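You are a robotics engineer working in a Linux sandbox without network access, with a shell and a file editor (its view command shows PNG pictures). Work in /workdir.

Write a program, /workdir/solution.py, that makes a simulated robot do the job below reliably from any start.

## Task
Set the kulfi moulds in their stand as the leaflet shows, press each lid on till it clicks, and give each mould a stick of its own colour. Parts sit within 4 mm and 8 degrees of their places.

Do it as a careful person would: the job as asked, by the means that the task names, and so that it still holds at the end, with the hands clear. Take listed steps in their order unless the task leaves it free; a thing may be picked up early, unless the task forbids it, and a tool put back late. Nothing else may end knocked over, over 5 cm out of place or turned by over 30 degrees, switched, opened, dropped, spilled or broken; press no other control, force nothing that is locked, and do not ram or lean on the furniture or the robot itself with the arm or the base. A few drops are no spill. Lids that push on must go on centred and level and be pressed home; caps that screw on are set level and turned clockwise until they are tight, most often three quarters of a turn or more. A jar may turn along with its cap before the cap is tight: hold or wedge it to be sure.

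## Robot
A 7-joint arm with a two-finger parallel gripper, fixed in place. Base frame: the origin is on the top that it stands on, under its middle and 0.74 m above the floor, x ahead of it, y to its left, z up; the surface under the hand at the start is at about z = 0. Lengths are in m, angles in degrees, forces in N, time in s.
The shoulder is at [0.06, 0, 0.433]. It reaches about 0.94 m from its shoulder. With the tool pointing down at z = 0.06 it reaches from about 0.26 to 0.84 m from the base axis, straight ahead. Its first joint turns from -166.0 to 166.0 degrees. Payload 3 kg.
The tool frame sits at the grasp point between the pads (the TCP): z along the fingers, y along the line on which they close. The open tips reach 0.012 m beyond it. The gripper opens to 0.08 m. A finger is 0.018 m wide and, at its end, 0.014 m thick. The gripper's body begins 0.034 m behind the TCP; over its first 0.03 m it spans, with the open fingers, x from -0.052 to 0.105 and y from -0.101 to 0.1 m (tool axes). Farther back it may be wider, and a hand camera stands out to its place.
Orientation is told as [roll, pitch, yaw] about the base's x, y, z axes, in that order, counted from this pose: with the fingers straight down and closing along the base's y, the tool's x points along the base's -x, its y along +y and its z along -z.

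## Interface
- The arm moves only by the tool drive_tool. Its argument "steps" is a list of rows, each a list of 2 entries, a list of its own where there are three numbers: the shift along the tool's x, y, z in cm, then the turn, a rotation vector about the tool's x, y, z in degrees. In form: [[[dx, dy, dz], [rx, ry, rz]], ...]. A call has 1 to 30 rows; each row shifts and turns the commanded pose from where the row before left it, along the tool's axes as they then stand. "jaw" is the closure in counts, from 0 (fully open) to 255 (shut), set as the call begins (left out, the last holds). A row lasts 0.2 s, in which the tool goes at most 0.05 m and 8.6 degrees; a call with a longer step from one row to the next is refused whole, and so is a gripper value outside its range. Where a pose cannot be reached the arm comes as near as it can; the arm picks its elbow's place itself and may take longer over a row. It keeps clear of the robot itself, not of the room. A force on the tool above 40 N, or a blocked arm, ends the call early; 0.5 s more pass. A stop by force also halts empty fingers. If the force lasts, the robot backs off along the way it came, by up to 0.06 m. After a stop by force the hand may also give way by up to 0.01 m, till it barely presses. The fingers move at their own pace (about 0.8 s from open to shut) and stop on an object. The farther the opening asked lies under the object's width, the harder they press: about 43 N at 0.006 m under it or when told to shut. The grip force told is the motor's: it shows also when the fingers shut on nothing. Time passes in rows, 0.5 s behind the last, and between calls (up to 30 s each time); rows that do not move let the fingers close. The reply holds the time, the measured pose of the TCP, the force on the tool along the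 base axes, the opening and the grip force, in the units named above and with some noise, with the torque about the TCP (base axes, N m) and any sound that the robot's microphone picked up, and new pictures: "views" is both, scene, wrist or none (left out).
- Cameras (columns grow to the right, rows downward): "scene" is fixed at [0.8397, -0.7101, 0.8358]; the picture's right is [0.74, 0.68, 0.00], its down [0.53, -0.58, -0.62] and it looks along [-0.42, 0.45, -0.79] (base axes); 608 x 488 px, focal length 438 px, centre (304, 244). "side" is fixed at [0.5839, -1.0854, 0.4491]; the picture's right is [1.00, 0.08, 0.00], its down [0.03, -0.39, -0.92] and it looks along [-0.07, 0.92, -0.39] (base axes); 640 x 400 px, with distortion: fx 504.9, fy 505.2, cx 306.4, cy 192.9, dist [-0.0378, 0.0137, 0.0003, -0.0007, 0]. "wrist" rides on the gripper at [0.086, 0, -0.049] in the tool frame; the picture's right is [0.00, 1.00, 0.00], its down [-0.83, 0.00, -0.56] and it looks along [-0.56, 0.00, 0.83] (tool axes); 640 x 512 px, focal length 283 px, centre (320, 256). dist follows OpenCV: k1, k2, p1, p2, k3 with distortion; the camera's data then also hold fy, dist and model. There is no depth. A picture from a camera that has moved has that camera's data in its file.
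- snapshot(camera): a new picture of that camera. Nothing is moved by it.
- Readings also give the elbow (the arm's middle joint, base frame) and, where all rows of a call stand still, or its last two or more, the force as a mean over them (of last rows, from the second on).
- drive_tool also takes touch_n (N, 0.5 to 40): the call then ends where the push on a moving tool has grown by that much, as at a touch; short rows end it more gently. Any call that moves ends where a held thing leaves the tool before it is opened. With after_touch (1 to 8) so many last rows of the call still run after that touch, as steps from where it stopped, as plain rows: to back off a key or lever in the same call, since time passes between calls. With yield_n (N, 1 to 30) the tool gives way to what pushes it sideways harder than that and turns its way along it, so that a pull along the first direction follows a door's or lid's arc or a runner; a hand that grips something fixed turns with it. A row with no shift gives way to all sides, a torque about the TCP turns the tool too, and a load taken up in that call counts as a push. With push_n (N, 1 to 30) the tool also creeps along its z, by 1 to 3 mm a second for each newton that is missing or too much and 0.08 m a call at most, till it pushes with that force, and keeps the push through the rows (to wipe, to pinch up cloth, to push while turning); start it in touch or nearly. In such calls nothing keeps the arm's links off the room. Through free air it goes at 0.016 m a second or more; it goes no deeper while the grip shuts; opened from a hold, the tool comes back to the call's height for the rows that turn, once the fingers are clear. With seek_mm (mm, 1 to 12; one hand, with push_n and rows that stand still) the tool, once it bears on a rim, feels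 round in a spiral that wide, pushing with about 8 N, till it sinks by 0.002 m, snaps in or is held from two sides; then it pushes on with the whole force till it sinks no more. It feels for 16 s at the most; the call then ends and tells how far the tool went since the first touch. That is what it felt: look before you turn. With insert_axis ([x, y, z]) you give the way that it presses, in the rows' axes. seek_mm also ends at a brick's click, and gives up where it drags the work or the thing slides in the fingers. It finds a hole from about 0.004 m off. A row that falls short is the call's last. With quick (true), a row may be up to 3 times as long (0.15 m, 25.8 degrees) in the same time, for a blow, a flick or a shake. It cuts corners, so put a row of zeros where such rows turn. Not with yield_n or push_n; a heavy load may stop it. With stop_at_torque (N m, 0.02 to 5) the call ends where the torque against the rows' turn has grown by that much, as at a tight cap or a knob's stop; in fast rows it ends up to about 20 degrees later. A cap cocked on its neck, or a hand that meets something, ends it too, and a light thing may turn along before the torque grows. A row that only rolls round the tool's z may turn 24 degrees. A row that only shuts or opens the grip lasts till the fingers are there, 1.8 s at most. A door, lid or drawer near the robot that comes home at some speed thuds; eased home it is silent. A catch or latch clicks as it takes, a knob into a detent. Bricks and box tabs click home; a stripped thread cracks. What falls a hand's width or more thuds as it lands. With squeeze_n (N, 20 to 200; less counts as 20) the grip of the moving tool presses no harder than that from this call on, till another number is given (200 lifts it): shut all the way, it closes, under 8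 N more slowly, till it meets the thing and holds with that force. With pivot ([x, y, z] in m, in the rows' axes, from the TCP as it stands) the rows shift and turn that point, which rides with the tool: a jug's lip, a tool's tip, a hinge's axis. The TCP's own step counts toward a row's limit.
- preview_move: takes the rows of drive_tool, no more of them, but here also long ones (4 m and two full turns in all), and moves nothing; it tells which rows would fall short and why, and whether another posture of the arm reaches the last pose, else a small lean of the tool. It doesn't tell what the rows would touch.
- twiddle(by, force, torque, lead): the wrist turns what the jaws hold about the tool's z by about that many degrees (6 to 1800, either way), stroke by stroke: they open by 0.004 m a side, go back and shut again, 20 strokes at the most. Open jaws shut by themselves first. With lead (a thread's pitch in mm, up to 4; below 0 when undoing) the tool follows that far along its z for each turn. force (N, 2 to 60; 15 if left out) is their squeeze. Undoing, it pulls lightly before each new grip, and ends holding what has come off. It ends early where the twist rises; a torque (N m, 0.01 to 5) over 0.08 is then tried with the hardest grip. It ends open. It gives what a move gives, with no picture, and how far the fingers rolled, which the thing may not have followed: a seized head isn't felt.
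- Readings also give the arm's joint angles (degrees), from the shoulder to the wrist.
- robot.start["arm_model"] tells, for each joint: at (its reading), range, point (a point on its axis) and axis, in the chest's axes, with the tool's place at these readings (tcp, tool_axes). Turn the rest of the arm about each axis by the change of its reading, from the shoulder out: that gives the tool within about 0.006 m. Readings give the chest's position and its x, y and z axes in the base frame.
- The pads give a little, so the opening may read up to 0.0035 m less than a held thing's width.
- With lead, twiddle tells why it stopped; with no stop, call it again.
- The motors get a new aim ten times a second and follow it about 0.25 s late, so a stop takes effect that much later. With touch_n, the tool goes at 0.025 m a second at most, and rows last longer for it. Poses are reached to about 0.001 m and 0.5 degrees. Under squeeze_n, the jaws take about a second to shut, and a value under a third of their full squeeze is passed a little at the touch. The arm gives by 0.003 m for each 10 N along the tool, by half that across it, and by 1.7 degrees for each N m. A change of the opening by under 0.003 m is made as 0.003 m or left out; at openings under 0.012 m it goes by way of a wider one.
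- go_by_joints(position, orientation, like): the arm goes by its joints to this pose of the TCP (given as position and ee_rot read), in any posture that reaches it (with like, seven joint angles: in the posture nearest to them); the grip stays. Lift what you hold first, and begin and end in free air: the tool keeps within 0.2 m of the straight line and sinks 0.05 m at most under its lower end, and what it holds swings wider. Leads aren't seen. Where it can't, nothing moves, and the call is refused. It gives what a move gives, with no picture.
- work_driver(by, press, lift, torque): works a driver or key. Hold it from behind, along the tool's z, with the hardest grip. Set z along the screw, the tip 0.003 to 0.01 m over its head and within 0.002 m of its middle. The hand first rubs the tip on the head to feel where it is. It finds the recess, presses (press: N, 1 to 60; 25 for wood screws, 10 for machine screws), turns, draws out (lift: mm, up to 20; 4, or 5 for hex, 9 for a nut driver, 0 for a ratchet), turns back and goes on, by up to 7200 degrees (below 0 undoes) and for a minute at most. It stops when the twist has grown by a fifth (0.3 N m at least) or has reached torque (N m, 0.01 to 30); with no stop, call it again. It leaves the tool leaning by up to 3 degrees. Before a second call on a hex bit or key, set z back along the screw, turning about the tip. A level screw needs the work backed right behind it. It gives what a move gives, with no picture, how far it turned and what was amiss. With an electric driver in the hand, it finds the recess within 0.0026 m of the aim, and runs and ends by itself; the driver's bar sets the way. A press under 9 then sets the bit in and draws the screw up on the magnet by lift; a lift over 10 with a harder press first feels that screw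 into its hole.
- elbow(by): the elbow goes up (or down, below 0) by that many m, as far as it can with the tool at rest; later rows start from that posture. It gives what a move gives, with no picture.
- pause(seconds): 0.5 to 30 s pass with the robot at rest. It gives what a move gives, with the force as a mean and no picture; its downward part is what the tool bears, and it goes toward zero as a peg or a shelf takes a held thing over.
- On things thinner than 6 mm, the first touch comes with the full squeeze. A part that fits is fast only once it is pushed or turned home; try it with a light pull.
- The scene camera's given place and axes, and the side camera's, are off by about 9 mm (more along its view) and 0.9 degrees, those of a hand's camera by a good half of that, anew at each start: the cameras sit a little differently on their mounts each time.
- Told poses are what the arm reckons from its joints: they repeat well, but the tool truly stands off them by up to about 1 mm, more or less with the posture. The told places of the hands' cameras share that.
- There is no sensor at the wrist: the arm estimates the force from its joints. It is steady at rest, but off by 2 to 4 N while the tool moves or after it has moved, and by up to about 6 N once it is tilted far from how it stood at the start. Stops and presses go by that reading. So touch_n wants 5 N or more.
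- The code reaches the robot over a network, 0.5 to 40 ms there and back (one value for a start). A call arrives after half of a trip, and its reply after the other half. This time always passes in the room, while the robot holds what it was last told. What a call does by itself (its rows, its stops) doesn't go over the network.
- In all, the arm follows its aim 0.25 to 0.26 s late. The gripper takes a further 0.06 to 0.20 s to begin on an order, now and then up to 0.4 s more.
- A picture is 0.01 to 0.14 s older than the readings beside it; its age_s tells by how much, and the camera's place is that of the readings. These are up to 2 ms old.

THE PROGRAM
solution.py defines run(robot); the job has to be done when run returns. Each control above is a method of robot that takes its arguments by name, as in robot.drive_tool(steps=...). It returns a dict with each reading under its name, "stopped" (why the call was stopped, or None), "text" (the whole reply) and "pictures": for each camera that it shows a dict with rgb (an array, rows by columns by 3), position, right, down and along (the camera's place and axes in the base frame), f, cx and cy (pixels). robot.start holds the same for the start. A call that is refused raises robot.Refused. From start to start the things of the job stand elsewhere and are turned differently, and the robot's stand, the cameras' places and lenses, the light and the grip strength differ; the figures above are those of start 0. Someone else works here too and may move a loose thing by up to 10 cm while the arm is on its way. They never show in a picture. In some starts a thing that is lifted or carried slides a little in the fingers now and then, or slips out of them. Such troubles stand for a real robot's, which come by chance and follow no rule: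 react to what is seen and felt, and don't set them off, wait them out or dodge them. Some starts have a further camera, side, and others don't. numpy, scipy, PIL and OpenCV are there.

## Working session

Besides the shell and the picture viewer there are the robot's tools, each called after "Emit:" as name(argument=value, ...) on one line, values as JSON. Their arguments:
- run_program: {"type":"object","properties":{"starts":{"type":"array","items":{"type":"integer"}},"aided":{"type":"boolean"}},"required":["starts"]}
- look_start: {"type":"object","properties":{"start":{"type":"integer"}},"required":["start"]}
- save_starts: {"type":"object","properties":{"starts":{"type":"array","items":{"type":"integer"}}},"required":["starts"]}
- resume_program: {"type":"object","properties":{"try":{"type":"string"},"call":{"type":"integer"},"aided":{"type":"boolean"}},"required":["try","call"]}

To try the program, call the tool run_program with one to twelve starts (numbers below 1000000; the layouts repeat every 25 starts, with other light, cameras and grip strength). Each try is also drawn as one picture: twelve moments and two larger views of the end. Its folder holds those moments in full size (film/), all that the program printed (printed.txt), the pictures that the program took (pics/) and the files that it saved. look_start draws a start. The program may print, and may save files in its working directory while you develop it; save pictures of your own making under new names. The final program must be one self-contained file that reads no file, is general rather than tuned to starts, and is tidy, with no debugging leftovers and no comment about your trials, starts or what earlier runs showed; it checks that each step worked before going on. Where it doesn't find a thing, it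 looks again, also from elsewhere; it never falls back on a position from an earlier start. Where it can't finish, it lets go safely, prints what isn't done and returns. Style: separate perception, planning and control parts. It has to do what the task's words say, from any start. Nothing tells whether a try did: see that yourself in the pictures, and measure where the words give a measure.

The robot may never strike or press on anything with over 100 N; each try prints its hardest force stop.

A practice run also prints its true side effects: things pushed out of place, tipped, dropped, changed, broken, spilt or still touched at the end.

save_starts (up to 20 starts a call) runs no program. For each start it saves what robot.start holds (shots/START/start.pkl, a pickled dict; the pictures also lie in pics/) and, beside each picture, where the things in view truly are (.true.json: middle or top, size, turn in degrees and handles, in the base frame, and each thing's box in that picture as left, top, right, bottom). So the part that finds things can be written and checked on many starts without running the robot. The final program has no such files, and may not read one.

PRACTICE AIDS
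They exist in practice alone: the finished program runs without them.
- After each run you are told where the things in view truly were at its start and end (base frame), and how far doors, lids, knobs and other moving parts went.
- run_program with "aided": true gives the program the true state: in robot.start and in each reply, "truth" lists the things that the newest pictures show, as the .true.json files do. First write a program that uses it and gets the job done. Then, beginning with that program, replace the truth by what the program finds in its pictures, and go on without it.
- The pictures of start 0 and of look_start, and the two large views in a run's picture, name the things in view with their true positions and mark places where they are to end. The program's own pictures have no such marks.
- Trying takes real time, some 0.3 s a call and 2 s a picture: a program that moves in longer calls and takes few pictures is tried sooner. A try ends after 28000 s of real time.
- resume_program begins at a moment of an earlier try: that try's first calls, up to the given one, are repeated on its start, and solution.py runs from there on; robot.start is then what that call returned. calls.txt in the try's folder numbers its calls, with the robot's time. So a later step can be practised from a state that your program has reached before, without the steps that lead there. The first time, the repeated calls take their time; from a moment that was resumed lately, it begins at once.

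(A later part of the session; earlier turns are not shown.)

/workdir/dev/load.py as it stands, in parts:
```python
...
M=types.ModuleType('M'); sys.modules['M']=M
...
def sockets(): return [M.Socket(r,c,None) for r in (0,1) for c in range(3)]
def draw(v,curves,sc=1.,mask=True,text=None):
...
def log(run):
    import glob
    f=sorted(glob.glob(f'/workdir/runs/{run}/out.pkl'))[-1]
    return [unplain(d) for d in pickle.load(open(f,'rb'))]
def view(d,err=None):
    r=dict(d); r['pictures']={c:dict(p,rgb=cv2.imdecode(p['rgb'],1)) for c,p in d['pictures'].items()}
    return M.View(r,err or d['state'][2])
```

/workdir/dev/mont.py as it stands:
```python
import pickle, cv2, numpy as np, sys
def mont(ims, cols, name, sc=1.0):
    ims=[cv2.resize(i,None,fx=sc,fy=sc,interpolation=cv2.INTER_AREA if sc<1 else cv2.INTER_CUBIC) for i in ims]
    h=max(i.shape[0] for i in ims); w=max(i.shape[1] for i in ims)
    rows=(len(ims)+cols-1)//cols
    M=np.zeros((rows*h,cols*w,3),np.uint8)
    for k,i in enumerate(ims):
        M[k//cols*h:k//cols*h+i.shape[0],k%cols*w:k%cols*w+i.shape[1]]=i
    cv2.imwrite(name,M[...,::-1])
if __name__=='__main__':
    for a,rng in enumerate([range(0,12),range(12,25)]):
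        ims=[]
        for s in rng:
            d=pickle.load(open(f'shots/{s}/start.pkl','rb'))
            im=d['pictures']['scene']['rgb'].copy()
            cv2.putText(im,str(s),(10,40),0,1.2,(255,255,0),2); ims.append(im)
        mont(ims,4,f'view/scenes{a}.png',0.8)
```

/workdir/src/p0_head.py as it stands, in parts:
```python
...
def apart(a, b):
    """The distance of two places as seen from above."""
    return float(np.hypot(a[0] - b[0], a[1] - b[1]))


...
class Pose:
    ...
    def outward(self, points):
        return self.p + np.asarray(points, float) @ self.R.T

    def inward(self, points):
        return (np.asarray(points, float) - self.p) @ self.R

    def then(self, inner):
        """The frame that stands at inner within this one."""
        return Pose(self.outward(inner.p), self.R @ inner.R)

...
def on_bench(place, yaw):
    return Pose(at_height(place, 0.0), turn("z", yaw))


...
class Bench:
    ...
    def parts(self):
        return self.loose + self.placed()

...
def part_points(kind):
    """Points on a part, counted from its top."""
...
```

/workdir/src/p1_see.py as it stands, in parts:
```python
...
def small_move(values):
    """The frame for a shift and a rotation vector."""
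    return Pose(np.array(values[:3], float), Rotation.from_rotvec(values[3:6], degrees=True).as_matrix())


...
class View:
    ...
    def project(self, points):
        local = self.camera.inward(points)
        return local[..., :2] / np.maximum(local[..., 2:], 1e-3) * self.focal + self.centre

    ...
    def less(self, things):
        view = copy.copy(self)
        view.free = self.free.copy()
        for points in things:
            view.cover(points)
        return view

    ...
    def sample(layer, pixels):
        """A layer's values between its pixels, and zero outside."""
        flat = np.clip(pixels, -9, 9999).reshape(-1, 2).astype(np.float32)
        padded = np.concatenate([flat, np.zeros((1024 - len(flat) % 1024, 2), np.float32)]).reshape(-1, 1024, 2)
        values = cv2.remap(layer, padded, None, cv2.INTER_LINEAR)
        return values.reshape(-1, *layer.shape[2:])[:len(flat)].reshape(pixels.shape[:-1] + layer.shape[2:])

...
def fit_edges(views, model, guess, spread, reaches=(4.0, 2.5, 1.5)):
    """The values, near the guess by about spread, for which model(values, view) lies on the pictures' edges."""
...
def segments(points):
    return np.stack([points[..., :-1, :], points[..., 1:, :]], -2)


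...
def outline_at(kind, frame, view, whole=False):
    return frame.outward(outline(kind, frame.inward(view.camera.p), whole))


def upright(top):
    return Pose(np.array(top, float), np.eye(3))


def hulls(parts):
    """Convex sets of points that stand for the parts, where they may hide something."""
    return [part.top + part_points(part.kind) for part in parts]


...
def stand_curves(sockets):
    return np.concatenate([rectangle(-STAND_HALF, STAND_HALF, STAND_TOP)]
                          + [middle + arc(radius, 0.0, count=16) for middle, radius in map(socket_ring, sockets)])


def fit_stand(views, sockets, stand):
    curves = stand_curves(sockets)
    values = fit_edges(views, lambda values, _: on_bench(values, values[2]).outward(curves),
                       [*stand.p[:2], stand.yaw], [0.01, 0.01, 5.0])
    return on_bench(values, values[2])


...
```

Emit:
run_program(starts=[0,3])

```text
start 0: the program ran to its end; ended at 405 s after 230 calls; force stops 0; side effects: kulfi lid4 is still touched; picture: runs/010_start0/film.png
truly, at the start (base frame, m): kulfi stand middle [0.474, -0.279, 0.024], turned -41.0 degrees; yellow kulfi mould middle [0.323, -0.066, 0.046], turned -38.0 degrees; yellow kulfi stick middle [0.423, -0.065, 0.06], turned -38.0 degrees; green kulfi mould middle [0.385, -0.114, 0.046], turned -38.0 degrees; green kulfi stick middle [0.3, 0.031, 0.06], turned -38.0 degrees; pink kulfi mould middle [0.262, -0.018, 0.046], turned -38.0 degrees; pink kulfi stick middle [0.36, -0.018, 0.06], turned -38.0 degrees; pink kulfi mould middle [0.689, -0.444, 0.046], turned -50.0 degrees; pink kulfi stick middle [0.786, -0.465, 0.06], turned -50.0 degrees; green kulfi mould middle [0.739, -0.504, 0.046], turned -50.0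 degrees; green kulfi stick middle [0.686, -0.344, 0.06], turned -50.0 degrees; yellow kulfi mould middle [0.639, -0.384, 0.046], turned -50.0 degrees; yellow kulfi stick middle [0.737, -0.404, 0.06], turned -50.0 degrees; mould lid middle [0.219, -0.074, 0.016], turned -38.0 degrees; mould lid middle [0.28, -0.122, 0.016], turned -38.0 degrees; mould lid middle [0.342, -0.169, 0.016], turned -38.0 degrees
truly, at the end (base frame, m): kulfi stand middle [0.474, -0.279, 0.024], turned -41.0 degrees; yellow kulfi mould middle [0.502, -0.349, 0.046], turned -41.0 degrees; yellow kulfi stick middle [0.422, -0.067, 0.06], turned -38.0 degrees; green kulfi mould middle [0.496, -0.253, 0.046], turned -69.0 degrees; green kulfi stick middle [0.299, 0.028, 0.06], turned -38.0 degrees; pink kulfi mould middle [0.399, -0.261, 0.046], turned -50.0 degrees; pink kulfi stick middle [0.361, -0.018, 0.06], turned -38.0 degrees; pink kulfi mould middle [0.548, -0.297, 0.046], turned -66.0 degrees; pink kulfi stick middle [0.786, -0.465, 0.06], turned -50.0 degrees; green kulfi mould middle [0.451, -0.305, 0.046], turned -12.0 degrees; green kulfi stick middle [0.687, -0.345, 0.06], turned -50.0 degrees; yellow kulfi mould middle [0.444, -0.21, 0.046], turned -45.0 degrees; yellow kulfi stick middle [0.737, -0.404, 0.06], turned -50.0 degrees; mould lid middle [0.219, -0.074, 0.016], turned -38.0 degrees; mould lid middle [0.28, -0.122, 0.016], turned -38.0 degrees; mould lid middle [0.496, -0.253, 0.082], turned -14.0 degrees
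Trouble: a move fell short: out of reach
Trouble: the stand is no longer where it was
Trouble: a move fell short: out of reach
Trouble: the stand is no longer where it was
Traceback (most recent call last):
  File "solution.py", line 1508, in run
    try: _run(Proxy(robot))
         ~~~~^^^^^^^^^^^^^^
  File "solution.py", line 1475, in run
    job.work()
    ~~~~~~~~^^
  File "solution.py", line 1462, in work
    if not self.step():
           ~~~~~~~~~^^
  File "solution.py", line 1441, in step
    self.place(self.goal)
    ~~~~~~~~~~^^^^^^^^^^^
  File "solution.py", line 1392, in place
    seat = self.take_aim(socket, heading)
  File "solution.py", line 1347, in take_aim
    raise Trouble("the stand is no longer where it was")
<run_path>.Trouble: the stand is no longer where it was

cpu 71

start 3: the program ran to its end; ended at 345 s after 203 calls; force stops 0; side effects: none; picture: runs/010_start3/film.png
truly, at the start (base frame, m): kulfi stand middle [0.523, 0.186, 0.024], turned 4.0 degrees; yellow kulfi mould middle [0.27, 0.191, 0.046], turned 0.0 degrees; yellow kulfi stick middle [0.348, 0.253, 0.06], turned 0.0 degrees; green kulfi mould middle [0.348, 0.191, 0.046], turned 0.0 degrees; green kulfi stick middle [0.192, 0.253, 0.06], turned 0.0 degrees; pink kulfi mould middle [0.192, 0.191, 0.046], turned 0.0 degrees; pink kulfi stick middle [0.27, 0.252, 0.06], turned 0.0 degrees; pink kulfi mould middle [0.814, 0.186, 0.046], turned 4.0 degrees; pink kulfi stick middle [0.888, 0.252, 0.06], turned 4.0 degrees; green kulfi mould middle [0.892, 0.192, 0.046], turned 4.0 degrees; green kulfi stick middle [0.732, 0.243, 0.06], turned 4.0 degrees; yellow kulfi mould middle [0.736, 0.181, 0.046], turned 4.0 degrees; yellow kulfi stick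 middle [0.81, 0.248, 0.06], turned 4.0 degrees; mould lid middle [0.192, 0.121, 0.016], turned 0.0 degrees; mould lid middle [0.27, 0.121, 0.016], turned 0.0 degrees; mould lid middle [0.348, 0.121, 0.016], turned 0.0 degrees
truly, at the end (base frame, m): kulfi stand middle [0.523, 0.186, 0.024], turned 4.0 degrees; yellow kulfi mould middle [0.592, 0.156, 0.046], turned 5.0 degrees; yellow kulfi stick middle [0.348, 0.253, 0.06], turned 0.0 degrees; green kulfi mould middle [0.52, 0.219, 0.046], turned 1.0 degrees; green kulfi stick middle [0.192, 0.253, 0.06], turned 0.0 degrees; pink kulfi mould middle [0.456, 0.148, 0.046], turned 12.0 degrees; pink kulfi stick middle [0.27, 0.252, 0.06], turned 0.0 degrees; pink kulfi mould middle [0.588, 0.225, 0.046], turned -25.0 degrees; pink kulfi stick middle [0.888, 0.252, 0.06], turned 4.0 degrees; green kulfi mould middle [0.524, 0.152, 0.046], turned 38.0 degrees; green kulfi stick middle [0.732, 0.243, 0.06], turned 4.0 degrees; yellow kulfi mould middle [0.453, 0.215, 0.046], turned 7.0 degrees; yellow kulfi stick middle [0.81, 0.248, 0.06], turned 4.0 degrees; mould lid middle [0.192, 0.121, 0.016], turned 0.0 degrees; mould lid middle [0.27, 0.121, 0.016], turned 0.0 degrees; mould lid middle [0.348, 0.121, 0.016], turned 0.0 degrees
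Trouble: the way to the green mould is no longer free
Trouble: the yellow mould in the back left place is not seen
Trouble: a move fell short: out of reach
Trouble: the lid in the back left place is not seen
Traceback (most recent call last):
  File "solution.py", line 1508, in run
    try: _run(Proxy(robot))
         ~~~~^^^^^^^^^^^^^^
  File "solution.py", line 1475, in run
    job.work()
    ~~~~~~~~^^
  File "solution.py", line 1462, in work
    if not self.step():
           ~~~~~~~~~^^
  File "solution.py", line 1443, in step
    self.press_home(unpressed[0])
    ~~~~~~~~~~~~~~~^^^^^^^^^^^^^^
  File "solution.py", line 1424, in press_home
    raise Trouble(f"the lid in the {socket} is not seen")
<run_path>.Trouble: the lid in the back left place is not seen

cpu 53
```

```bash
cd /workdir/dev && cat > tr.py <<'E'
from load import *
SK=('time_s','position','ee_rot','force','ft_torque','width','grasp_force','joint angles','elbow','chest position','chest axes','joints allow a turn about the tool\'s z of')
def line(d):
    a={k:v for k,v in d['args'].items() if k not in('steps','insert_axis','position','orientation','like')}
    extra=[l[:150] for l in d['text'].split('\n') if l.split(':')[0] not in SK and 'picture' not in l and 'wrist' not in l] if d['call']!='preview_move' else d.get('would fall short','')
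    h=d.get('state',[0,None])[1]
    return f"{d['n']} {'/'.join(w for w in d['where'] if w not in('work','step','drive','move','picture','<genexpr>'))} {len(d['args'].get('steps',[]))} {a or ''} {d.get('position','')} {d.get('ee_rot','')} F{d.get('force','')} w{d.get('width','')} {extra or ''}"+(f" H{np.round(h.top*1000,1)}/{h.lean:.1f}" if h else '')
if __name__=='__main__':
    L=log(sys.argv[1]); a,b=int(sys.argv[2]),int(sys.argv[3])
    for d in L[:-1]:
        if a<=d['n']<=b: print(line(d))
E
python tr.py 010_start0 196 240; echo; python tr.py 010_start3 172 210
```

```text
196 <module>/pick/set_jaws 1 {'jaw': 255, 'squeeze_n': 30} [0.3424, -0.1698, 0.0279] [0.0, 0.0, -11.2] F[-0.9, 1.0, 2.4] w0.0466 ['mean force: [-0.77, 0.32, 0.87]']
197 pick 3  [0.3425, -0.1699, 0.0528] [0.1, 0.0, -11.1] F[-2.1, 0.6, -0.9] w0.0466  H[-0.1 -0.   8. ]/0.0
198 pick 4  [0.3424, -0.1704, 0.1603] [0.0, 0.0, -11.1] F[-1.9, -1.1, -0.6] w0.0466  H[-0.1 -0.   8. ]/0.0
199 place/carry_over/can_drive 2    F w  H[-0.1 -0.   8. ]/0.0
200 place/carry_over 5  [0.4949, -0.2536, 0.16] [0.0, -0.1, -0.1] F[-2.4, -0.9, -0.7] w0.0466  H[-0.1 -0.   8. ]/0.0
201 place/take_aim/look 1 {'views': 'wrist'} [0.4941, -0.2536, 0.1601] [0.0, -0.2, -0.2] F[-2.6, -1.2, -0.6] w0.0466 ['mean force: [-2.61, -1.21, -0.61]'] H[-0.1 -0.   8. ]/0.0
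202 place 4 {'touch_n': 8} [0.4989, -0.2535, 0.1139] [0.0, -9.4, -0.1] F[-0.5, -0.3, 0.9] w0.0466  H[ 5.  -0.2  9.7]/9.4
203 place/take_aim/look 1 {'views': 'wrist'} [0.4989, -0.2536, 0.1142] [-0.1, -9.4, -0.1] F[-0.5, -0.2, 0.9] w0.0466 ['mean force: [-0.47, -0.19, 0.91]'] H[ 5.  -0.2  9.7]/9.4
204 <module>/recover/rise 4  [0.4984, -0.2533, 0.2503] [0.0, -9.3, -0.1] F[-1.6, -0.7, -2.1] w0.0466  H[ 5.1 -0.9  7.9]/-0.1
205 place/carry_over/can_drive 2    F w  H[ 5.1 -0.9  7.9]/-0.1
206 place/carry_over 3  [0.5001, -0.2539, 0.1601] [0.1, -0.2, -0.2] F[-2.6, -0.2, -0.3] w0.0466  H[ 5.1 -0.9  7.9]/-0.1
207 place/take_aim/look 1 {'views': 'wrist'} [0.5005, -0.2531, 0.1603] [-0.2, 0.1, -0.2] F[-2.1, -0.1, 0.1] w0.0466 ['mean force: [-2.56, -0.31, -0.5]'] H[ 5.1 -0.9  7.9]/-0.1
208 place 3 {'touch_n': 8} [0.4994, -0.2535, 0.1113] [0.1, 0.5, -0.2] F[-0.6, -1.1, 0.3] w0.0466  H[ 5.1 -1.   8.2]/-0.7
209 place/take_aim/look 1 {'views': 'wrist'} [0.4995, -0.2534, 0.1116] [0.1, 0.5, -0.2] F[-0.6, -0.9, 0.2] w0.0466 ['mean force: [-0.59, -0.99, 0.25]'] H[ 5.1 -1.   8.2]/-0.7
210 place 1  [0.4995, -0.2534, 0.1116] [0.1, 0.5, -0.2] F[-0.6, -1.0, 0.2] w0.0466  H[ 4.9 -0.9  7.8]/-0.5
211 place/seat_lid/lower 5 {'touch_n': 6} [0.5005, -0.2536, 0.0953] [0.1, 0.4, -0.2] F[-2.4, 0.2, 0.7] w0.0466 ["stopped in row 5: the force on the tool changed by as much as was asked; the commanded pose now lies on the row's line, as far along as the tool got"] H[ 4.9 -0.9  7.8]/-0.5
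212 place/seat_lid/press 8 {'push_n': 28} [0.5025, -0.2539, 0.0921] [0.0, -0.1, -0.1] F[-3.5, 3.5, 25.7] w0.0466 ['mean force: [-3.77, 3.29, 23.06]', 'heard: snap'] H[ 4.9 -0.9  7.8]/-0.5
213 place/let_go/set_jaws 1 {'jaw': 61} [0.5021, -0.2537, 0.0921] [0.0, -0.1, -0.1] F[-2.5, -0.2, -0.1] w0.0607 ['mean force: [-2.54, -0.12, 0.05]'] H[ 4.9 -0.9  7.8]/-0.5
214 place/let_go 3  [0.5, -0.2538, 0.1266] [0.0, 0.6, -0.1] F[-2.5, 0.0, -1.6] w0.0607 
215 <module>/recover/rise 4  [0.4996, -0.2536, 0.2494] [0.0, 0.6, -0.1] F[-2.2, -1.1, -0.5] w0.0607 
216 choose_move/fly_to/rise 2  [0.5002, -0.2527, 0.3195] [-0.1, 0.5, -0.1] F[-1.2, -0.7, -0.9] w0.0607 
217 <module>/choose_move/fly_to 0  [0.6345, -0.4906, 0.3193] [0.1, 0.1, -20.5] F[-2.1, 0.1, -0.6] w0.0607 
218 choose_move/fly_to 5  [0.635, -0.4903, 0.1603] [0.1, 0.0, -20.4] F[-2.3, 0.4, -0.2] w0.0607 
219 <module>/choose_move/can_drive 4    F w 
220 <module>/pick/set_jaws 1 {'jaw': 61} [0.6347, -0.49, 0.1598] [0.1, 0.0, -20.4] F[-1.9, 0.5, -0.6] w0.0607 ['mean force: [-1.89, 0.53, -0.65]']
221 pick/look 1 {'views': 'wrist'} [0.6347, -0.49, 0.1599] [0.1, 0.0, -20.4] F[-1.8, 0.5, -0.6] w0.0607 ['mean force: [-1.85, 0.55, -0.61]']
222 pick 5 {'touch_n': 8} [0.6348, -0.4901, 0.0526] [0.1, 0.0, -20.4] F[-1.6, -0.4, 0.0] w0.0607 
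223 pick/look 1 {'views': 'wrist'} [0.6348, -0.49, 0.0527] [0.1, 0.0, -20.4] F[-1.7, -0.4, -0.1] w0.0607 ['mean force: [-1.69, -0.4, -0.12]']
224 pick 4 {'touch_n': 8} [0.6348, -0.4902, 0.0277] [0.1, 0.0, -20.4] F[-1.6, -0.5, -1.0] w0.0607 
225 <module>/pick/set_jaws 1 {'jaw': 255, 'squeeze_n': 30} [0.635, -0.4904, 0.0276] [0.1, 0.0, -20.4] F[-1.7, -0.5, -0.8] w0.0477 ['mean force: [-1.71, -0.52, -0.59]']
226 pick 3  [0.6345, -0.49, 0.0517] [0.1, 0.0, -20.4] F[-2.4, 0.3, -0.8] w0.0477  H[0.  0.  7.9]/0.0
227 pick 4  [0.6343, -0.4901, 0.159] [0.1, 0.1, -20.4] F[-1.2, 0.1, -2.1] w0.0477  H[0.  0.  7.9]/0.0
228 place/carry_over/can_drive 2    F w  H[0.  0.  7.9]/0.0
229 place/carry_over 7  [0.5458, -0.2987, 0.1604] [0.0, -0.3, -1.6] F[-1.9, -1.0, -1.2] w0.0477  H[0.  0.  7.9]/0.0
230 place/take_aim/look 1 {'views': 'wrist'} [0.5459, -0.2988, 0.1601] [0.1, -0.2, -1.7] F[-2.1, -0.8, -1.3] w0.0477 ['mean force: [-2.03, -0.77, -1.32]'] H[0.  0.  7.9]/0.0

172 <module>/choose_move/fly_to 0  [0.7421, 0.11, 0.32] [0.0, -0.1, 29.2] F[0.2, 0.1, 1.2] w0.056 
173 choose_move/fly_to 5  [0.7423, 0.11, 0.1601] [0.0, -0.1, 29.2] F[-1.1, -0.1, 1.2] w0.056 
174 <module>/choose_move/can_drive 4    F w 
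175 <module>/pick/set_jaws 1 {'jaw': 61} [0.742, 0.1099, 0.1596] [0.0, -0.1, 29.2] F[-1.0, 0.0, 1.1] w0.0612 ['mean force: [-1.03, -0.05, 1.07]']
176 pick/look 1 {'views': 'wrist'} [0.742, 0.1099, 0.1596] [0.0, -0.1, 29.2] F[-1.0, -0.1, 1.1] w0.0612 ['mean force: [-1.0, -0.06, 1.08]']
177 pick 5 {'touch_n': 8} [0.7433, 0.1094, 0.0529] [0.0, -0.1, 29.2] F[-0.5, -0.6, 2.3] w0.0612 
178 pick/look 1 {'views': 'wrist'} [0.7432, 0.1094, 0.0531] [0.0, -0.1, 29.2] F[-0.5, -0.6, 2.2] w0.0612 ['mean force: [-0.57, -0.63, 2.21]']
179 pick 4 {'touch_n': 8} [0.7432, 0.1103, 0.0277] [0.0, -0.1, 29.2] F[-0.6, 0.0, 1.7] w0.0612 
180 <module>/pick/set_jaws 1 {'jaw': 255, 'squeeze_n': 30} [0.7432, 0.1102, 0.0277] [0.0, -0.1, 29.2] F[-0.7, 0.1, 1.8] w0.0476 ['mean force: [-0.66, 0.06, 1.73]']
181 pick 3  [0.7424, 0.1098, 0.0519] [0.0, -0.1, 29.2] F[0.1, -0.4, -0.1] w0.0476  H[ 0.4 -0.   7.6]/0.0
182 pick 4  [0.7426, 0.1099, 0.1599] [0.0, 0.0, 29.2] F[-0.3, 0.2, 0.9] w0.0476  H[ 0.4 -0.   7.6]/0.0
183 place/carry_over/can_drive 2    F w  H[ 0.4 -0.   7.6]/0.0
184 place/carry_over 9  [0.4533, 0.2126, 0.1598] [-0.2, 0.0, 48.3] F[-0.3, 1.4, 0.3] w0.0476  H[ 0.4 -0.   7.6]/0.0
185 place/take_aim/look 1 {'views': 'wrist'} [0.4536, 0.2126, 0.1595] [0.0, 0.1, 48.4] F[-0.1, 0.7, 0.6] w0.0476 ['mean force: [-0.1, 0.74, 0.6]'] H[ 0.4 -0.   7.6]/0.0
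186 place 5 {'touch_n': 8} [0.4497, 0.2082, 0.1093] [0.0, -20.1, 48.5] F[0.8, -1.5, 1.7] w0.0476  H[-5.5 -0.1  7.9]/20.3
187 place/take_aim/look 1 {'views': 'wrist'} [0.4495, 0.2082, 0.1092] [0.0, -20.1, 48.5] F[0.6, -1.6, 1.6] w0.0476 ['mean force: [0.67, -1.56, 1.6]'] H[-5.5 -0.1  7.9]/20.3
188 <module>/recover/rise 5  [0.4491, 0.208, 0.2494] [0.0, -20.1, 48.5] F[0.4, -0.4, 1.9] w0.0476  H[-16.2  -0.    6.4]/23.0
189 place/carry_over/can_drive 2    F w  H[-16.2  -0.    6.4]/23.0
190 place/carry_over 3  [0.448, 0.1987, 0.1597] [0.0, -23.2, 68.5] F[-0.5, -1.6, 1.8] w0.0476  H[-16.2  -0.    6.4]/23.0
191 place/take_aim/look 1 {'views': 'wrist'} [0.4482, 0.1984, 0.1601] [0.1, -23.1, 68.3] F[-0.7, -1.3, 1.6] w0.0476 ['mean force: [-0.68, -1.37, 1.64]'] H[-16.2  -0.    6.4]/23.0
192 place 3 {'touch_n': 8} [0.4468, 0.1951, 0.1237] [0.0, -26.5, 68.4] F[0.7, -0.3, 2.4] w0.0476  H[-8.3 -0.1 27.2]/26.5
193 place/take_aim/look 1 {'views': 'wrist'} [0.4468, 0.1951, 0.1237] [0.0, -26.5, 68.4] F[0.7, -0.3, 2.6] w0.0476 ['mean force: [0.74, -0.31, 2.55]'] H[-8.3 -0.1 27.2]/26.5
194 place 1  [0.4484, 0.1994, 0.1216] [-0.2, -28.8, 68.5] F[0.5, 0.1, 2.9] w0.0476  H[-6.2 -0.1 23.8]/28.9
195 place/seat_lid/lower 5 {'touch_n': 6} [0.4478, 0.1995, 0.0988] [-0.2, -28.8, 68.5] F[0.1, -0.8, 1.7] w0.0476  H[-6.2 -0.1 23.8]/28.9
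196 place/seat_lid/press 8 {'push_n': 28} [0.4489, 0.1993, 0.0953] [-0.4, -29.2, 68.8] F[-5.7, -1.4, 27.0] w0.0476 ['mean force: [-4.9, -1.63, 22.98]'] H[-6.2 -0.1 23.8]/28.9
197 place/let_go/set_jaws 1 {'jaw': 61} [0.4489, 0.1994, 0.0953] [-0.3, -29.2, 68.8] F[-0.7, -0.5, 2.3] w0.0606 ['mean force: [-0.87, -0.51, 2.61]'] H[-6.2 -0.1 23.8]/28.9
198 place/let_go 3  [0.4479, 0.1995, 0.1303] [0.0, -28.7, 68.7] F[-0.9, -1.0, 2.4] w0.0606 
199 <module>/recover/rise 4  [0.448, 0.1987, 0.2509] [-0.1, -28.6, 68.7] F[-0.7, -0.3, 1.0] w0.0606 
200 press_home/fly_to/rise 2  [0.4482, 0.1993, 0.321] [-0.2, -28.7, 68.7] F[0.6, -0.9, 1.7] w0.0606 
201 <module>/press_home/fly_to 0  [0.4541, 0.2147, 0.3202] [0.0, 0.0, 68.7] F[0.2, -1.1, 0.9] w0.0606 
202 press_home/fly_to 5  [0.454, 0.2142, 0.1621] [-0.1, 0.1, 68.8] F[-0.2, -0.4, 2.0] w0.0606 
203 press_home/look 1 {'views': 'wrist'} [0.4541, 0.2142, 0.1617] [-0.1, 0.0, 68.7] F[-0.1, -0.2, 1.9] w0.0606 ['mean force: [-0.03, -0.26, 1.88]']
```

```bash
cd /workdir/dev && cat > t2.py <<'E'
from load import *
ims=[]
for run,ns in (('010_start0',(201,203,230)),('010_start3',(185,187,191))):
    L=log(run); h0=[d for d in L if d.get('n')==ns[0]][0]['state'][1]
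    for n in ns:
        d=[d for d in L if d.get('n')==n][0]; v=view(d)
        C=[M.outline_at('lid',v.tool.then(h0.frame),v,True)]
        im=draw(v,C,2.2,text=str(n)); ims.append(im[130:640,400:1010])
mont(ims,3,'/workdir/view/a.png')
E
python t2.py
```

```text
(no output)
```

View /workdir/view/a.png

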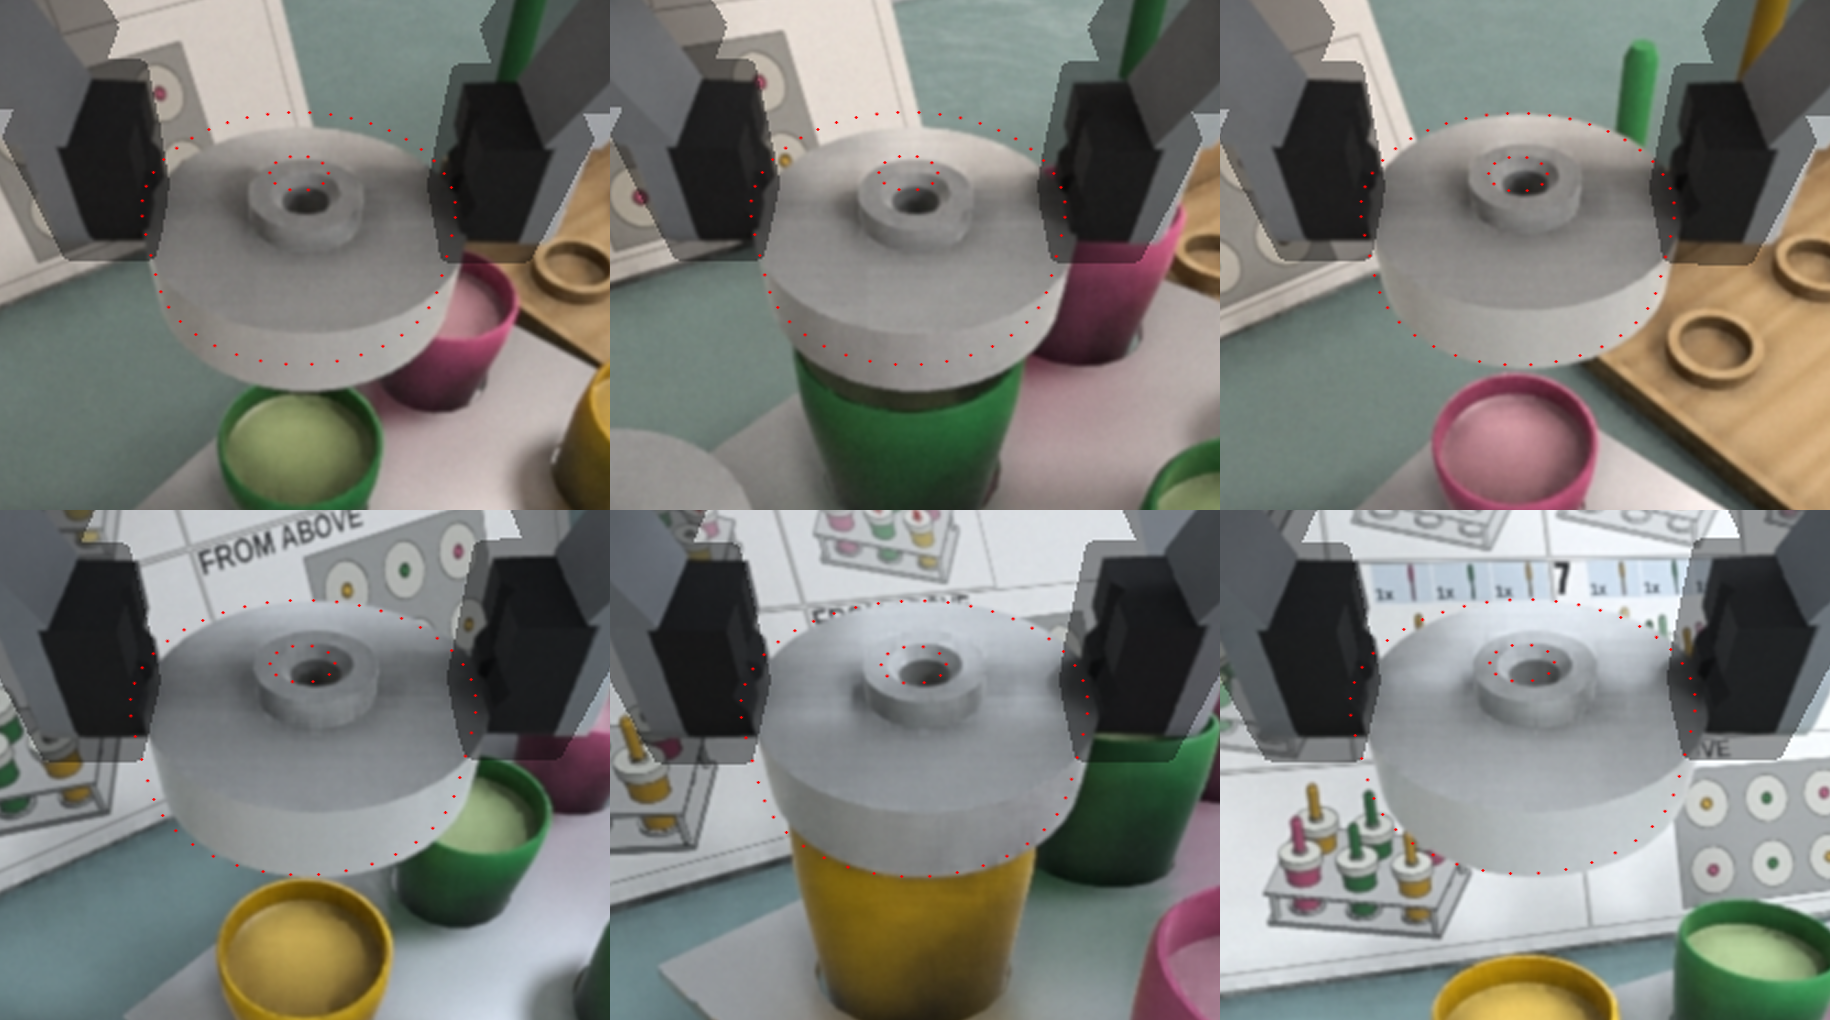

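```bash
cd /workdir/dev && cat > t3.py <<'E'
from load import *
ims=[]
for run in ('009_start2','009_start7','009_start8','009_start14','009_start17','010_start0','010_start3'):
    L=log(run); b,_,err=L[-1]['state']
    D=[d for d in L if d.get('pictures') and 'calibrate_camera' in d['where'] and 'search_stand' not in d['where']]
    im=np.max([view(d,err).image.mean(2) for d in D],0); v=view(D[0],err)
    dark=(im<48).astype(np.uint8); dark[:325]=0; dark[440:]=0
    out=[]
    for sl in (slice(150,320),slice(320,490)):
        m=np.zeros_like(dark); m[:,sl]=dark[:,sl]; n,lab,st,cen=cv2.connectedComponentsWithStats(m); k=1+st[1:,4].argmax()
        ray=v.camera.R@np.r_[(cen[k]-v.centre)/v.focal,1]; o=v.tool.inward(v.camera.p); r=v.tool.R.T@ray
        out.append((o+r*(0.005-o[0])/r[0])*1000)
    S=sockets(); res=[]
    for d in D:
        vv=view(d,err); st=M.fit_stand([vv],S,b.stand) if run[:3]=='009' else None
        if st: res.append(np.round((st.p-b.stand.p)[:2]*1000,1).tolist()+[round(st.yaw-b.stand.yaw,2)])
    print(run,'mid y %.2f gap %.2f z %.2f %.2f'%((out[0][1]+out[1][1])/2,out[1][1]-out[0][1],out[0][2],out[1][2]),res)
L=log('010_start0')
for d in L:
    if d.get('pictures') and 186<=d['n']<=196:
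        v=view(d); b=[e for e in L if e.get('n')==d['n']+1][0]['state'][0]
        ims.append(draw(v,[M.outline_at(p.kind,M.upright(p.top),v) for p in b.loose],1.4,text=str(d['n'])))
        print(d['n'],d['position'],[p.top for p in b.loose if p.kind=='lid' and M.apart(p.top,(.342,-.169))<.02])
mont(ims[-2:],2,'/workdir/view/a.png')
E
python t3.py
```

```text
009_start2 mid y -0.09 gap 76.29 z 0.07 -0.62 [[0.0, 0.2, 0.04], [0.1, -0.1, -0.01], [0.0, -0.0, -0.02], [-0.2, -0.1, 0.06]]
009_start7 mid y -1.62 gap 82.12 z -8.75 -1.24 [[-0.1, 0.1, -0.04], [0.1, 0.0, 0.05], [-0.2, -0.1, 0.12], [0.0, 0.0, -0.09]]Traceback (most recent call last):
  File "/workdir/dev/t3.py", line 10, in <module>
    m=np.zeros_like(dark); m[:,sl]=dark[:,sl]; n,lab,st,cen=cv2.connectedComponentsWithStats(m); k=1+st[1:,4].argmax()
                                                                                                     ~~~~~~~~~~~~~~~^^
ValueError: attempt to get argmax of an empty sequence
```

View /workdir/view/a.png

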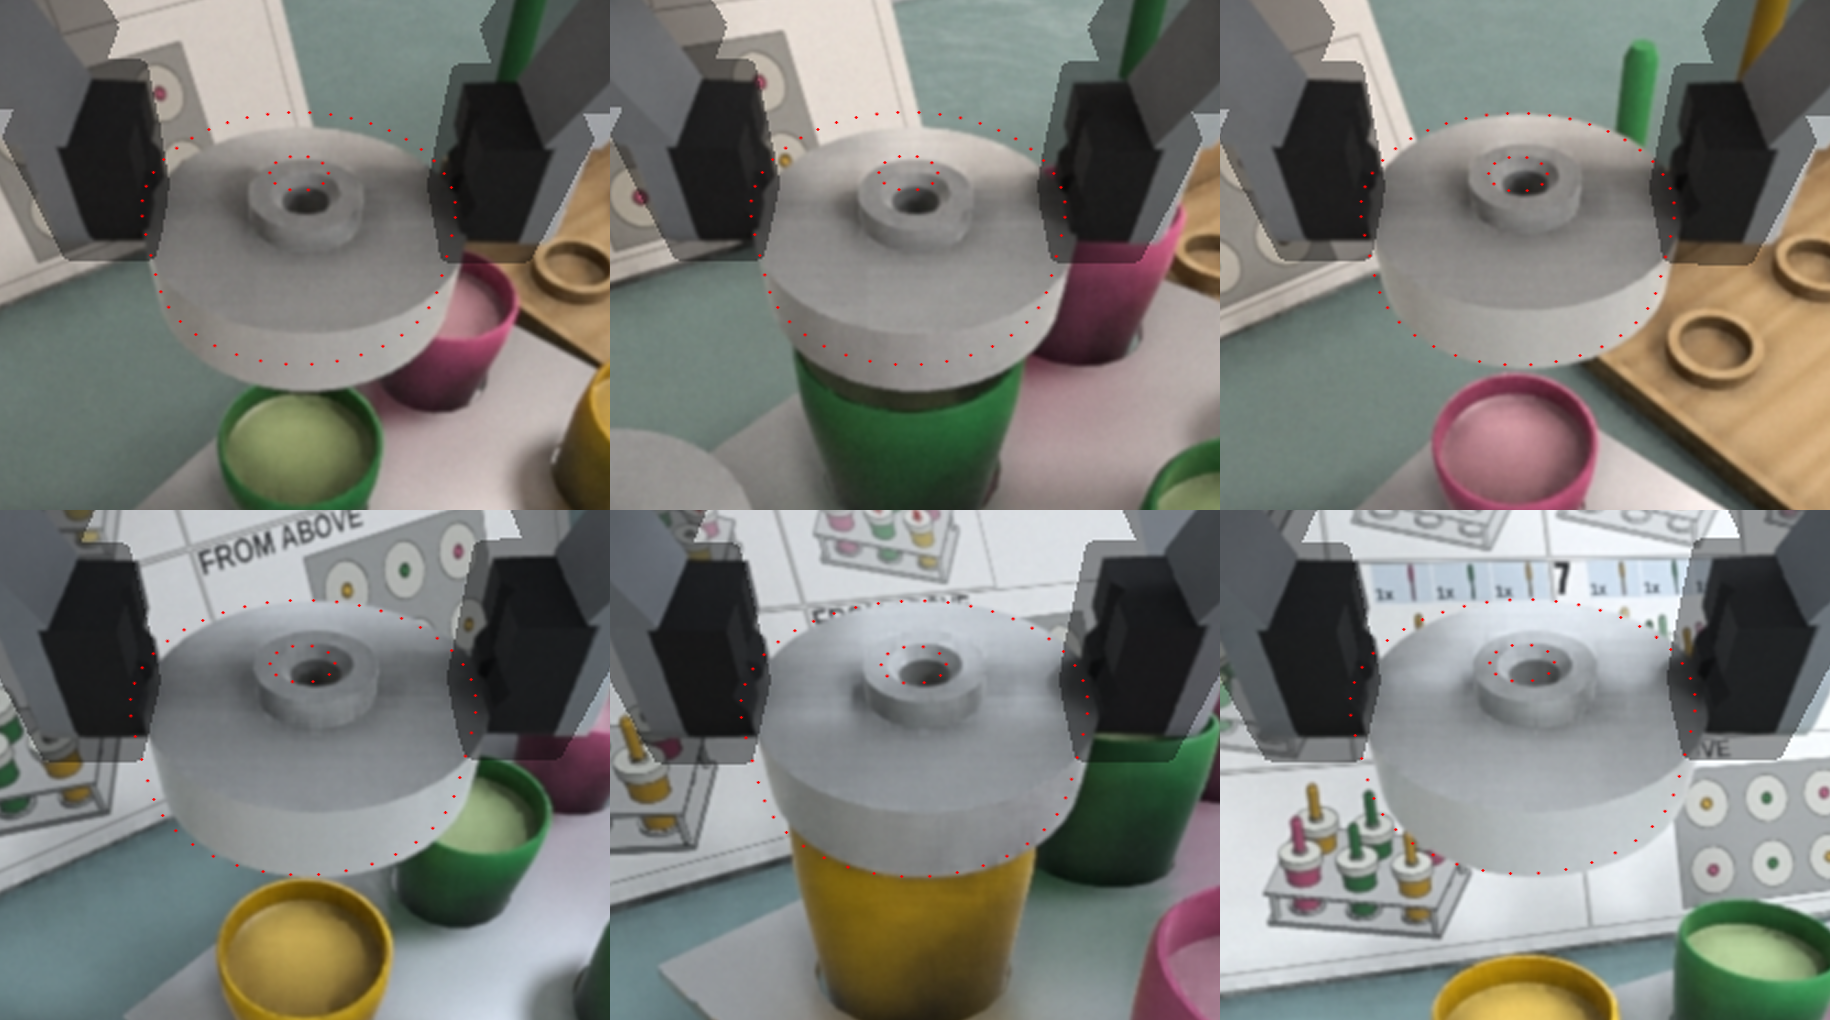

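```bash
cd /workdir/dev && cat > t3.py <<'E'
from load import *
ims=[]
for run in ('009_start2','009_start7','009_start8','009_start14','009_start17','010_start0','010_start3'):
    L=log(run); b,_,err=L[-1]['state']
    D=[d for d in L if d.get('pictures') and 'calibrate_camera' in d['where'] and 'search_stand' not in d['where']]
    v=view(D[0],err); v.image=np.median([view(d,err).image for d in D],0)
    w=D[0]['width']/2
    C=[v.tool.outward(M.segments(np.linspace([.009,s*w,-.007],[.009,s*w,.012],12))) for s in(-1,1)]+[v.tool.outward(M.segments(np.linspace([.009,s*w,.012],[.009,s*(w+.012),.012],8))) for s in(-1,1)]
    im=draw(v,C,4,mask=False); 
    ims.append(np.hstack([im[330:760,560:800],im[330:760,1760:2000]])); cv2.putText(ims[-1],run,(5,22),0,.7,(255,255,0),2)
L=log('010_start0')
for d in L:
    if d.get('pictures') and 192<=d['n']<=196:
        v=view(d); b=[e for e in L if e.get('n')==d['n']+1][0]['state'][0]
        ims.append(draw(v,[M.outline_at(p.kind,M.upright(p.top),v) for p in b.loose],2,text=str(d['n']))[250:680,400:880])
        print(d['n'],d['position'],[p.top for p in b.loose if p.kind=='lid' and M.apart(p.top,(.342,-.169))<.02])
mont(ims,4,'/workdir/view/a.png')
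E
python t3.py
```

```text
192 [0.3421, -0.1704, 0.1606] [array([ 0.3424, -0.1704,  0.0203])]
194 [0.3422, -0.1704, 0.0531] [array([ 0.3425, -0.1701,  0.0199])]
```

View /workdir/view/a.png

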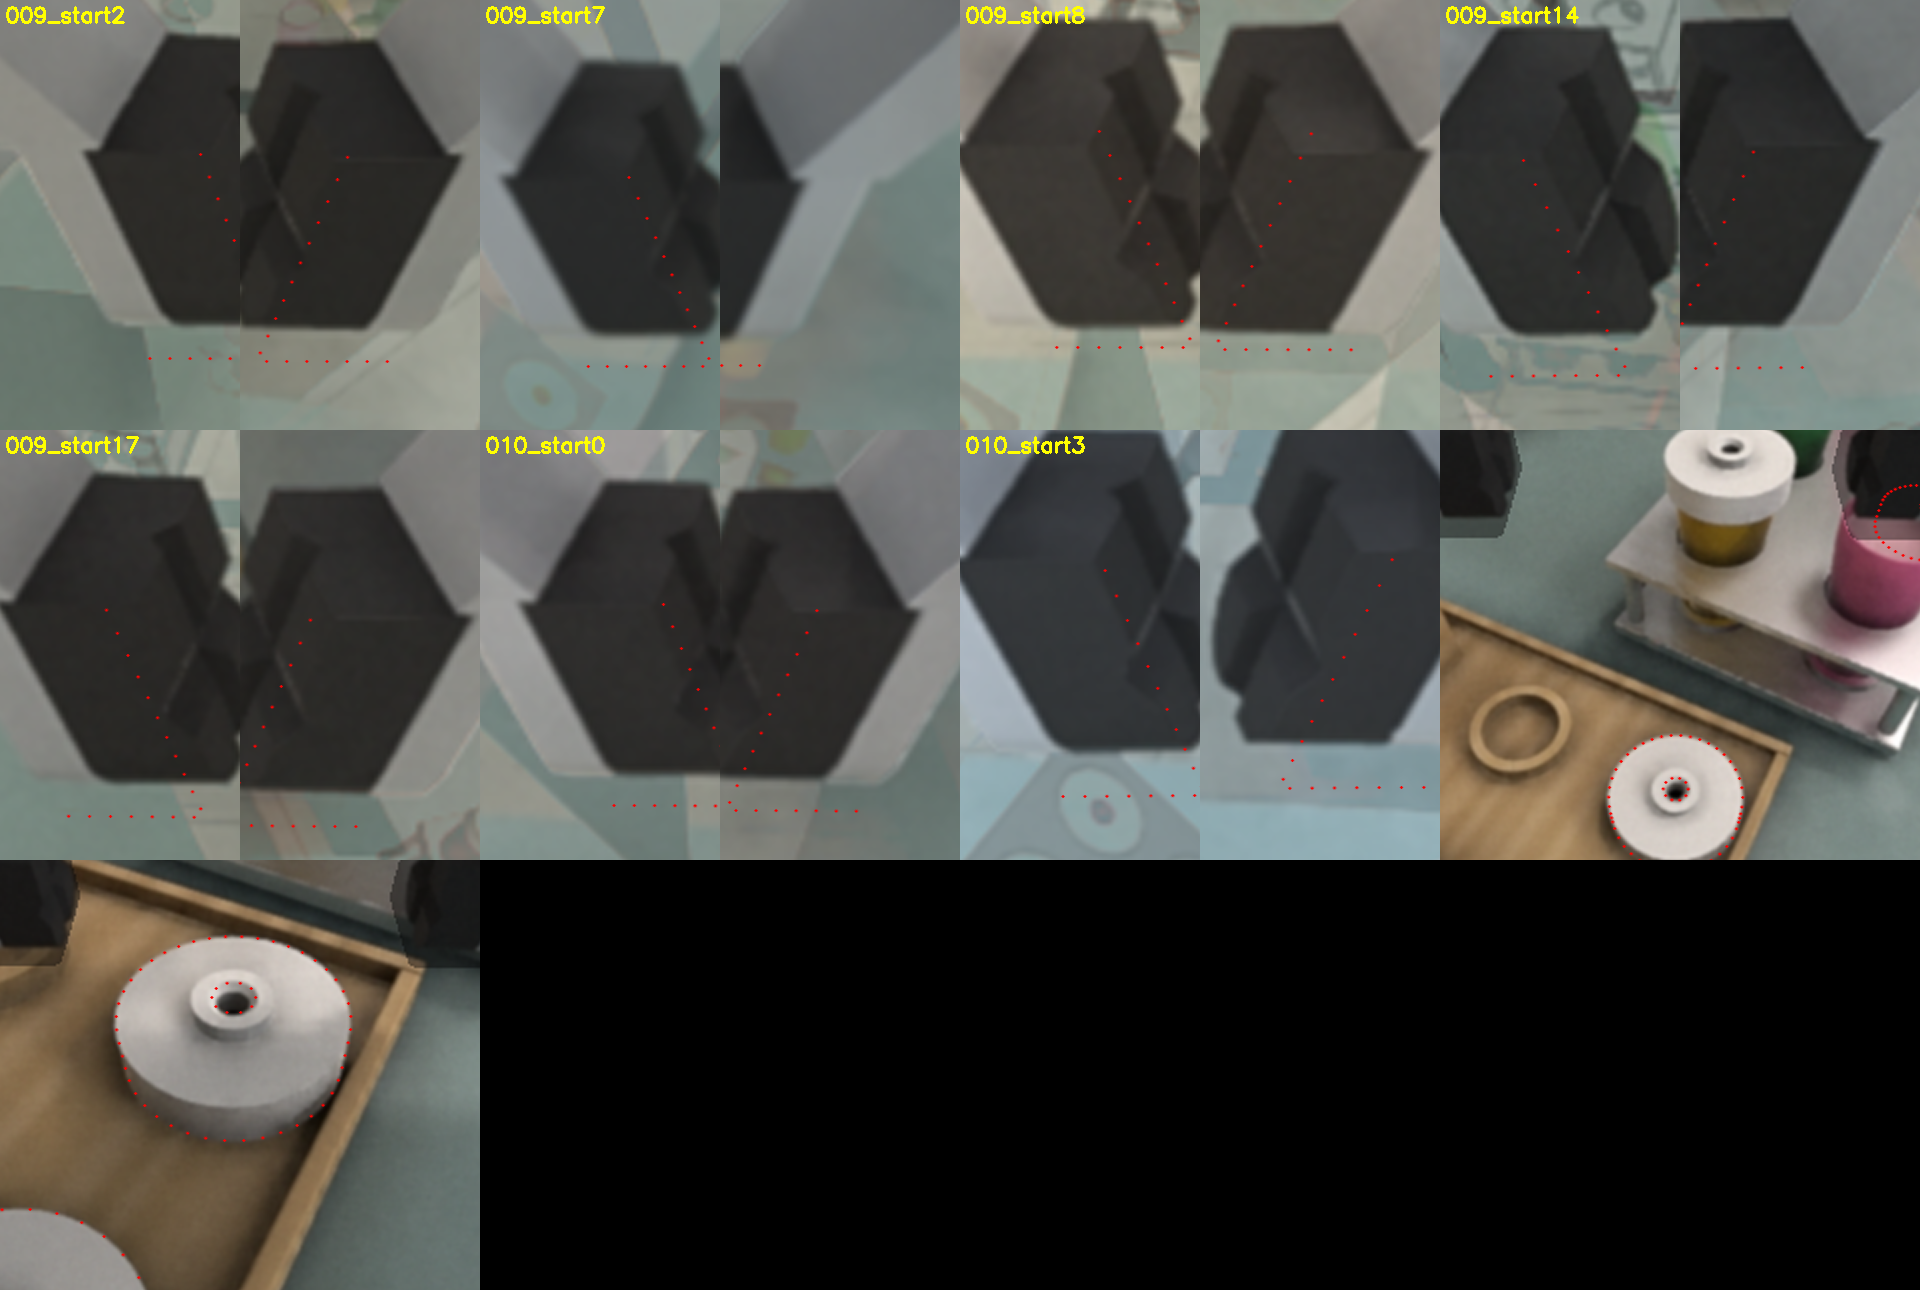

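```bash
cd /workdir/dev && cat > t4.py <<'E'
from load import *
def pads(v,w):
    ys=np.arange(.002,.016,.0001); out=[]
    for s in(-1,1):
        P=np.stack(np.broadcast_arrays(.009,s*(w/2+ys[:,None]),np.linspace(-.005,.005,12)),-1)
        g=v.sample(v.image,v.project(v.tool.outward(P))).mean((1,2)); k=(g[6:]-g[:-6]).argmax()+3; out.append(ys[k])
    P=np.stack(np.broadcast_arrays(.009,np.r_[-1,1][:,None,None]*(w/2+(out[1]-out[0])/2*np.r_[-1,1][:,None,None]+np.linspace(.002,.005,5)),np.arange(.004,.015,.0001)[:,None]),-1)
    g=v.sample(v.image,v.project(v.tool.outward(P))).mean((0,2,3)); z=.004+.0001*((g[6:]-g[:-6]).argmax()+3)
    return np.round([(out[1]-out[0])/2*1000,(out[1]+out[0])/2*1000,z*1000],2)
for run in ('009_start2','009_start7','009_start8','009_start14','009_start17','010_start0','010_start3'):
    L=log(run); b,_,err=L[-1]['state']; S=sockets(); curves=M.stand_curves(S)
    D=[d for d in L if d.get('pictures') and 'calibrate_camera' in d['where'] and 'search_stand' not in d['where']]
    print(run,[pads(view(d,err),d['width']) for d in D[1:3]])
    E=[d for d in L if d.get('pictures') and 'take_aim' in d['where'] and d['state'][1].part.kind=='mould']
    if E:
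        V=[view(d,err) for d in D]
        for d in E:
            v=view(d,err); bb,h,_=d['state']; V.append(v.less(M.hulls(bb.parts())+[v.tool.then(h.frame).outward(M.part_points('mould'))]))
        def model(x,v): return v.camera.outward(v.told.then(M.small_move(x[3:])).inward(M.on_bench(x,x[2]).outward(curves)))
        x0=np.r_[b.stand.p[:2],b.stand.yaw,err.p,M.Rotation.from_matrix(err.R).as_rotvec(degrees=True)]
        x=M.fit_edges(V,model,x0,[.05,.05,20]+[.005]*3+[.7]*3,(3,2,1.5,1.5)); e=M.small_move(x[3:])
        print(x0[3:],x[3:],pads(view(D[1],e),D[1]['width']))
E
python t4.py
```

```text
009_start2 [array([-1.05,  9.15,  9.2 ]), array([ 0.2,  9.7, 10. ])]
009_start7 [array([-1.05,  8.65,  8.8 ]), array([-1.05,  9.85, 10.7 ])]
009_start8 [array([0.55, 8.55, 8.4 ]), array([-1.1,  8.6,  8.8])]
009_start14 [array([-1.45,  8.45,  8.7 ]), array([-0.95,  9.65,  9.8 ])]
009_start17 [array([0. , 9.7, 9.4]), array([0.4, 8.6, 8.1])]
010_start0 [array([-0.35,  8.75,  8.5 ]), array([-0.55,  9.95,  9.9 ])]
[ 0.0009  0.0016 -0.0029 -0.024  -0.3546 -0.1798] [ 0.0001  0.0014 -0.0034 -0.0793 -0.2733  0.035 ] [-1.3  9.   8.5]
010_start3 [array([ 1. , 10.4,  7.8]), array([-1.45,  9.75,  9.7 ])]
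[0.001  0.003  0.0057 0.26   0.4227 0.2684] [0.0008 0.0025 0.0055 0.1739 0.4896 0.196 ] [ 0.95 10.65  8.2 ]
```

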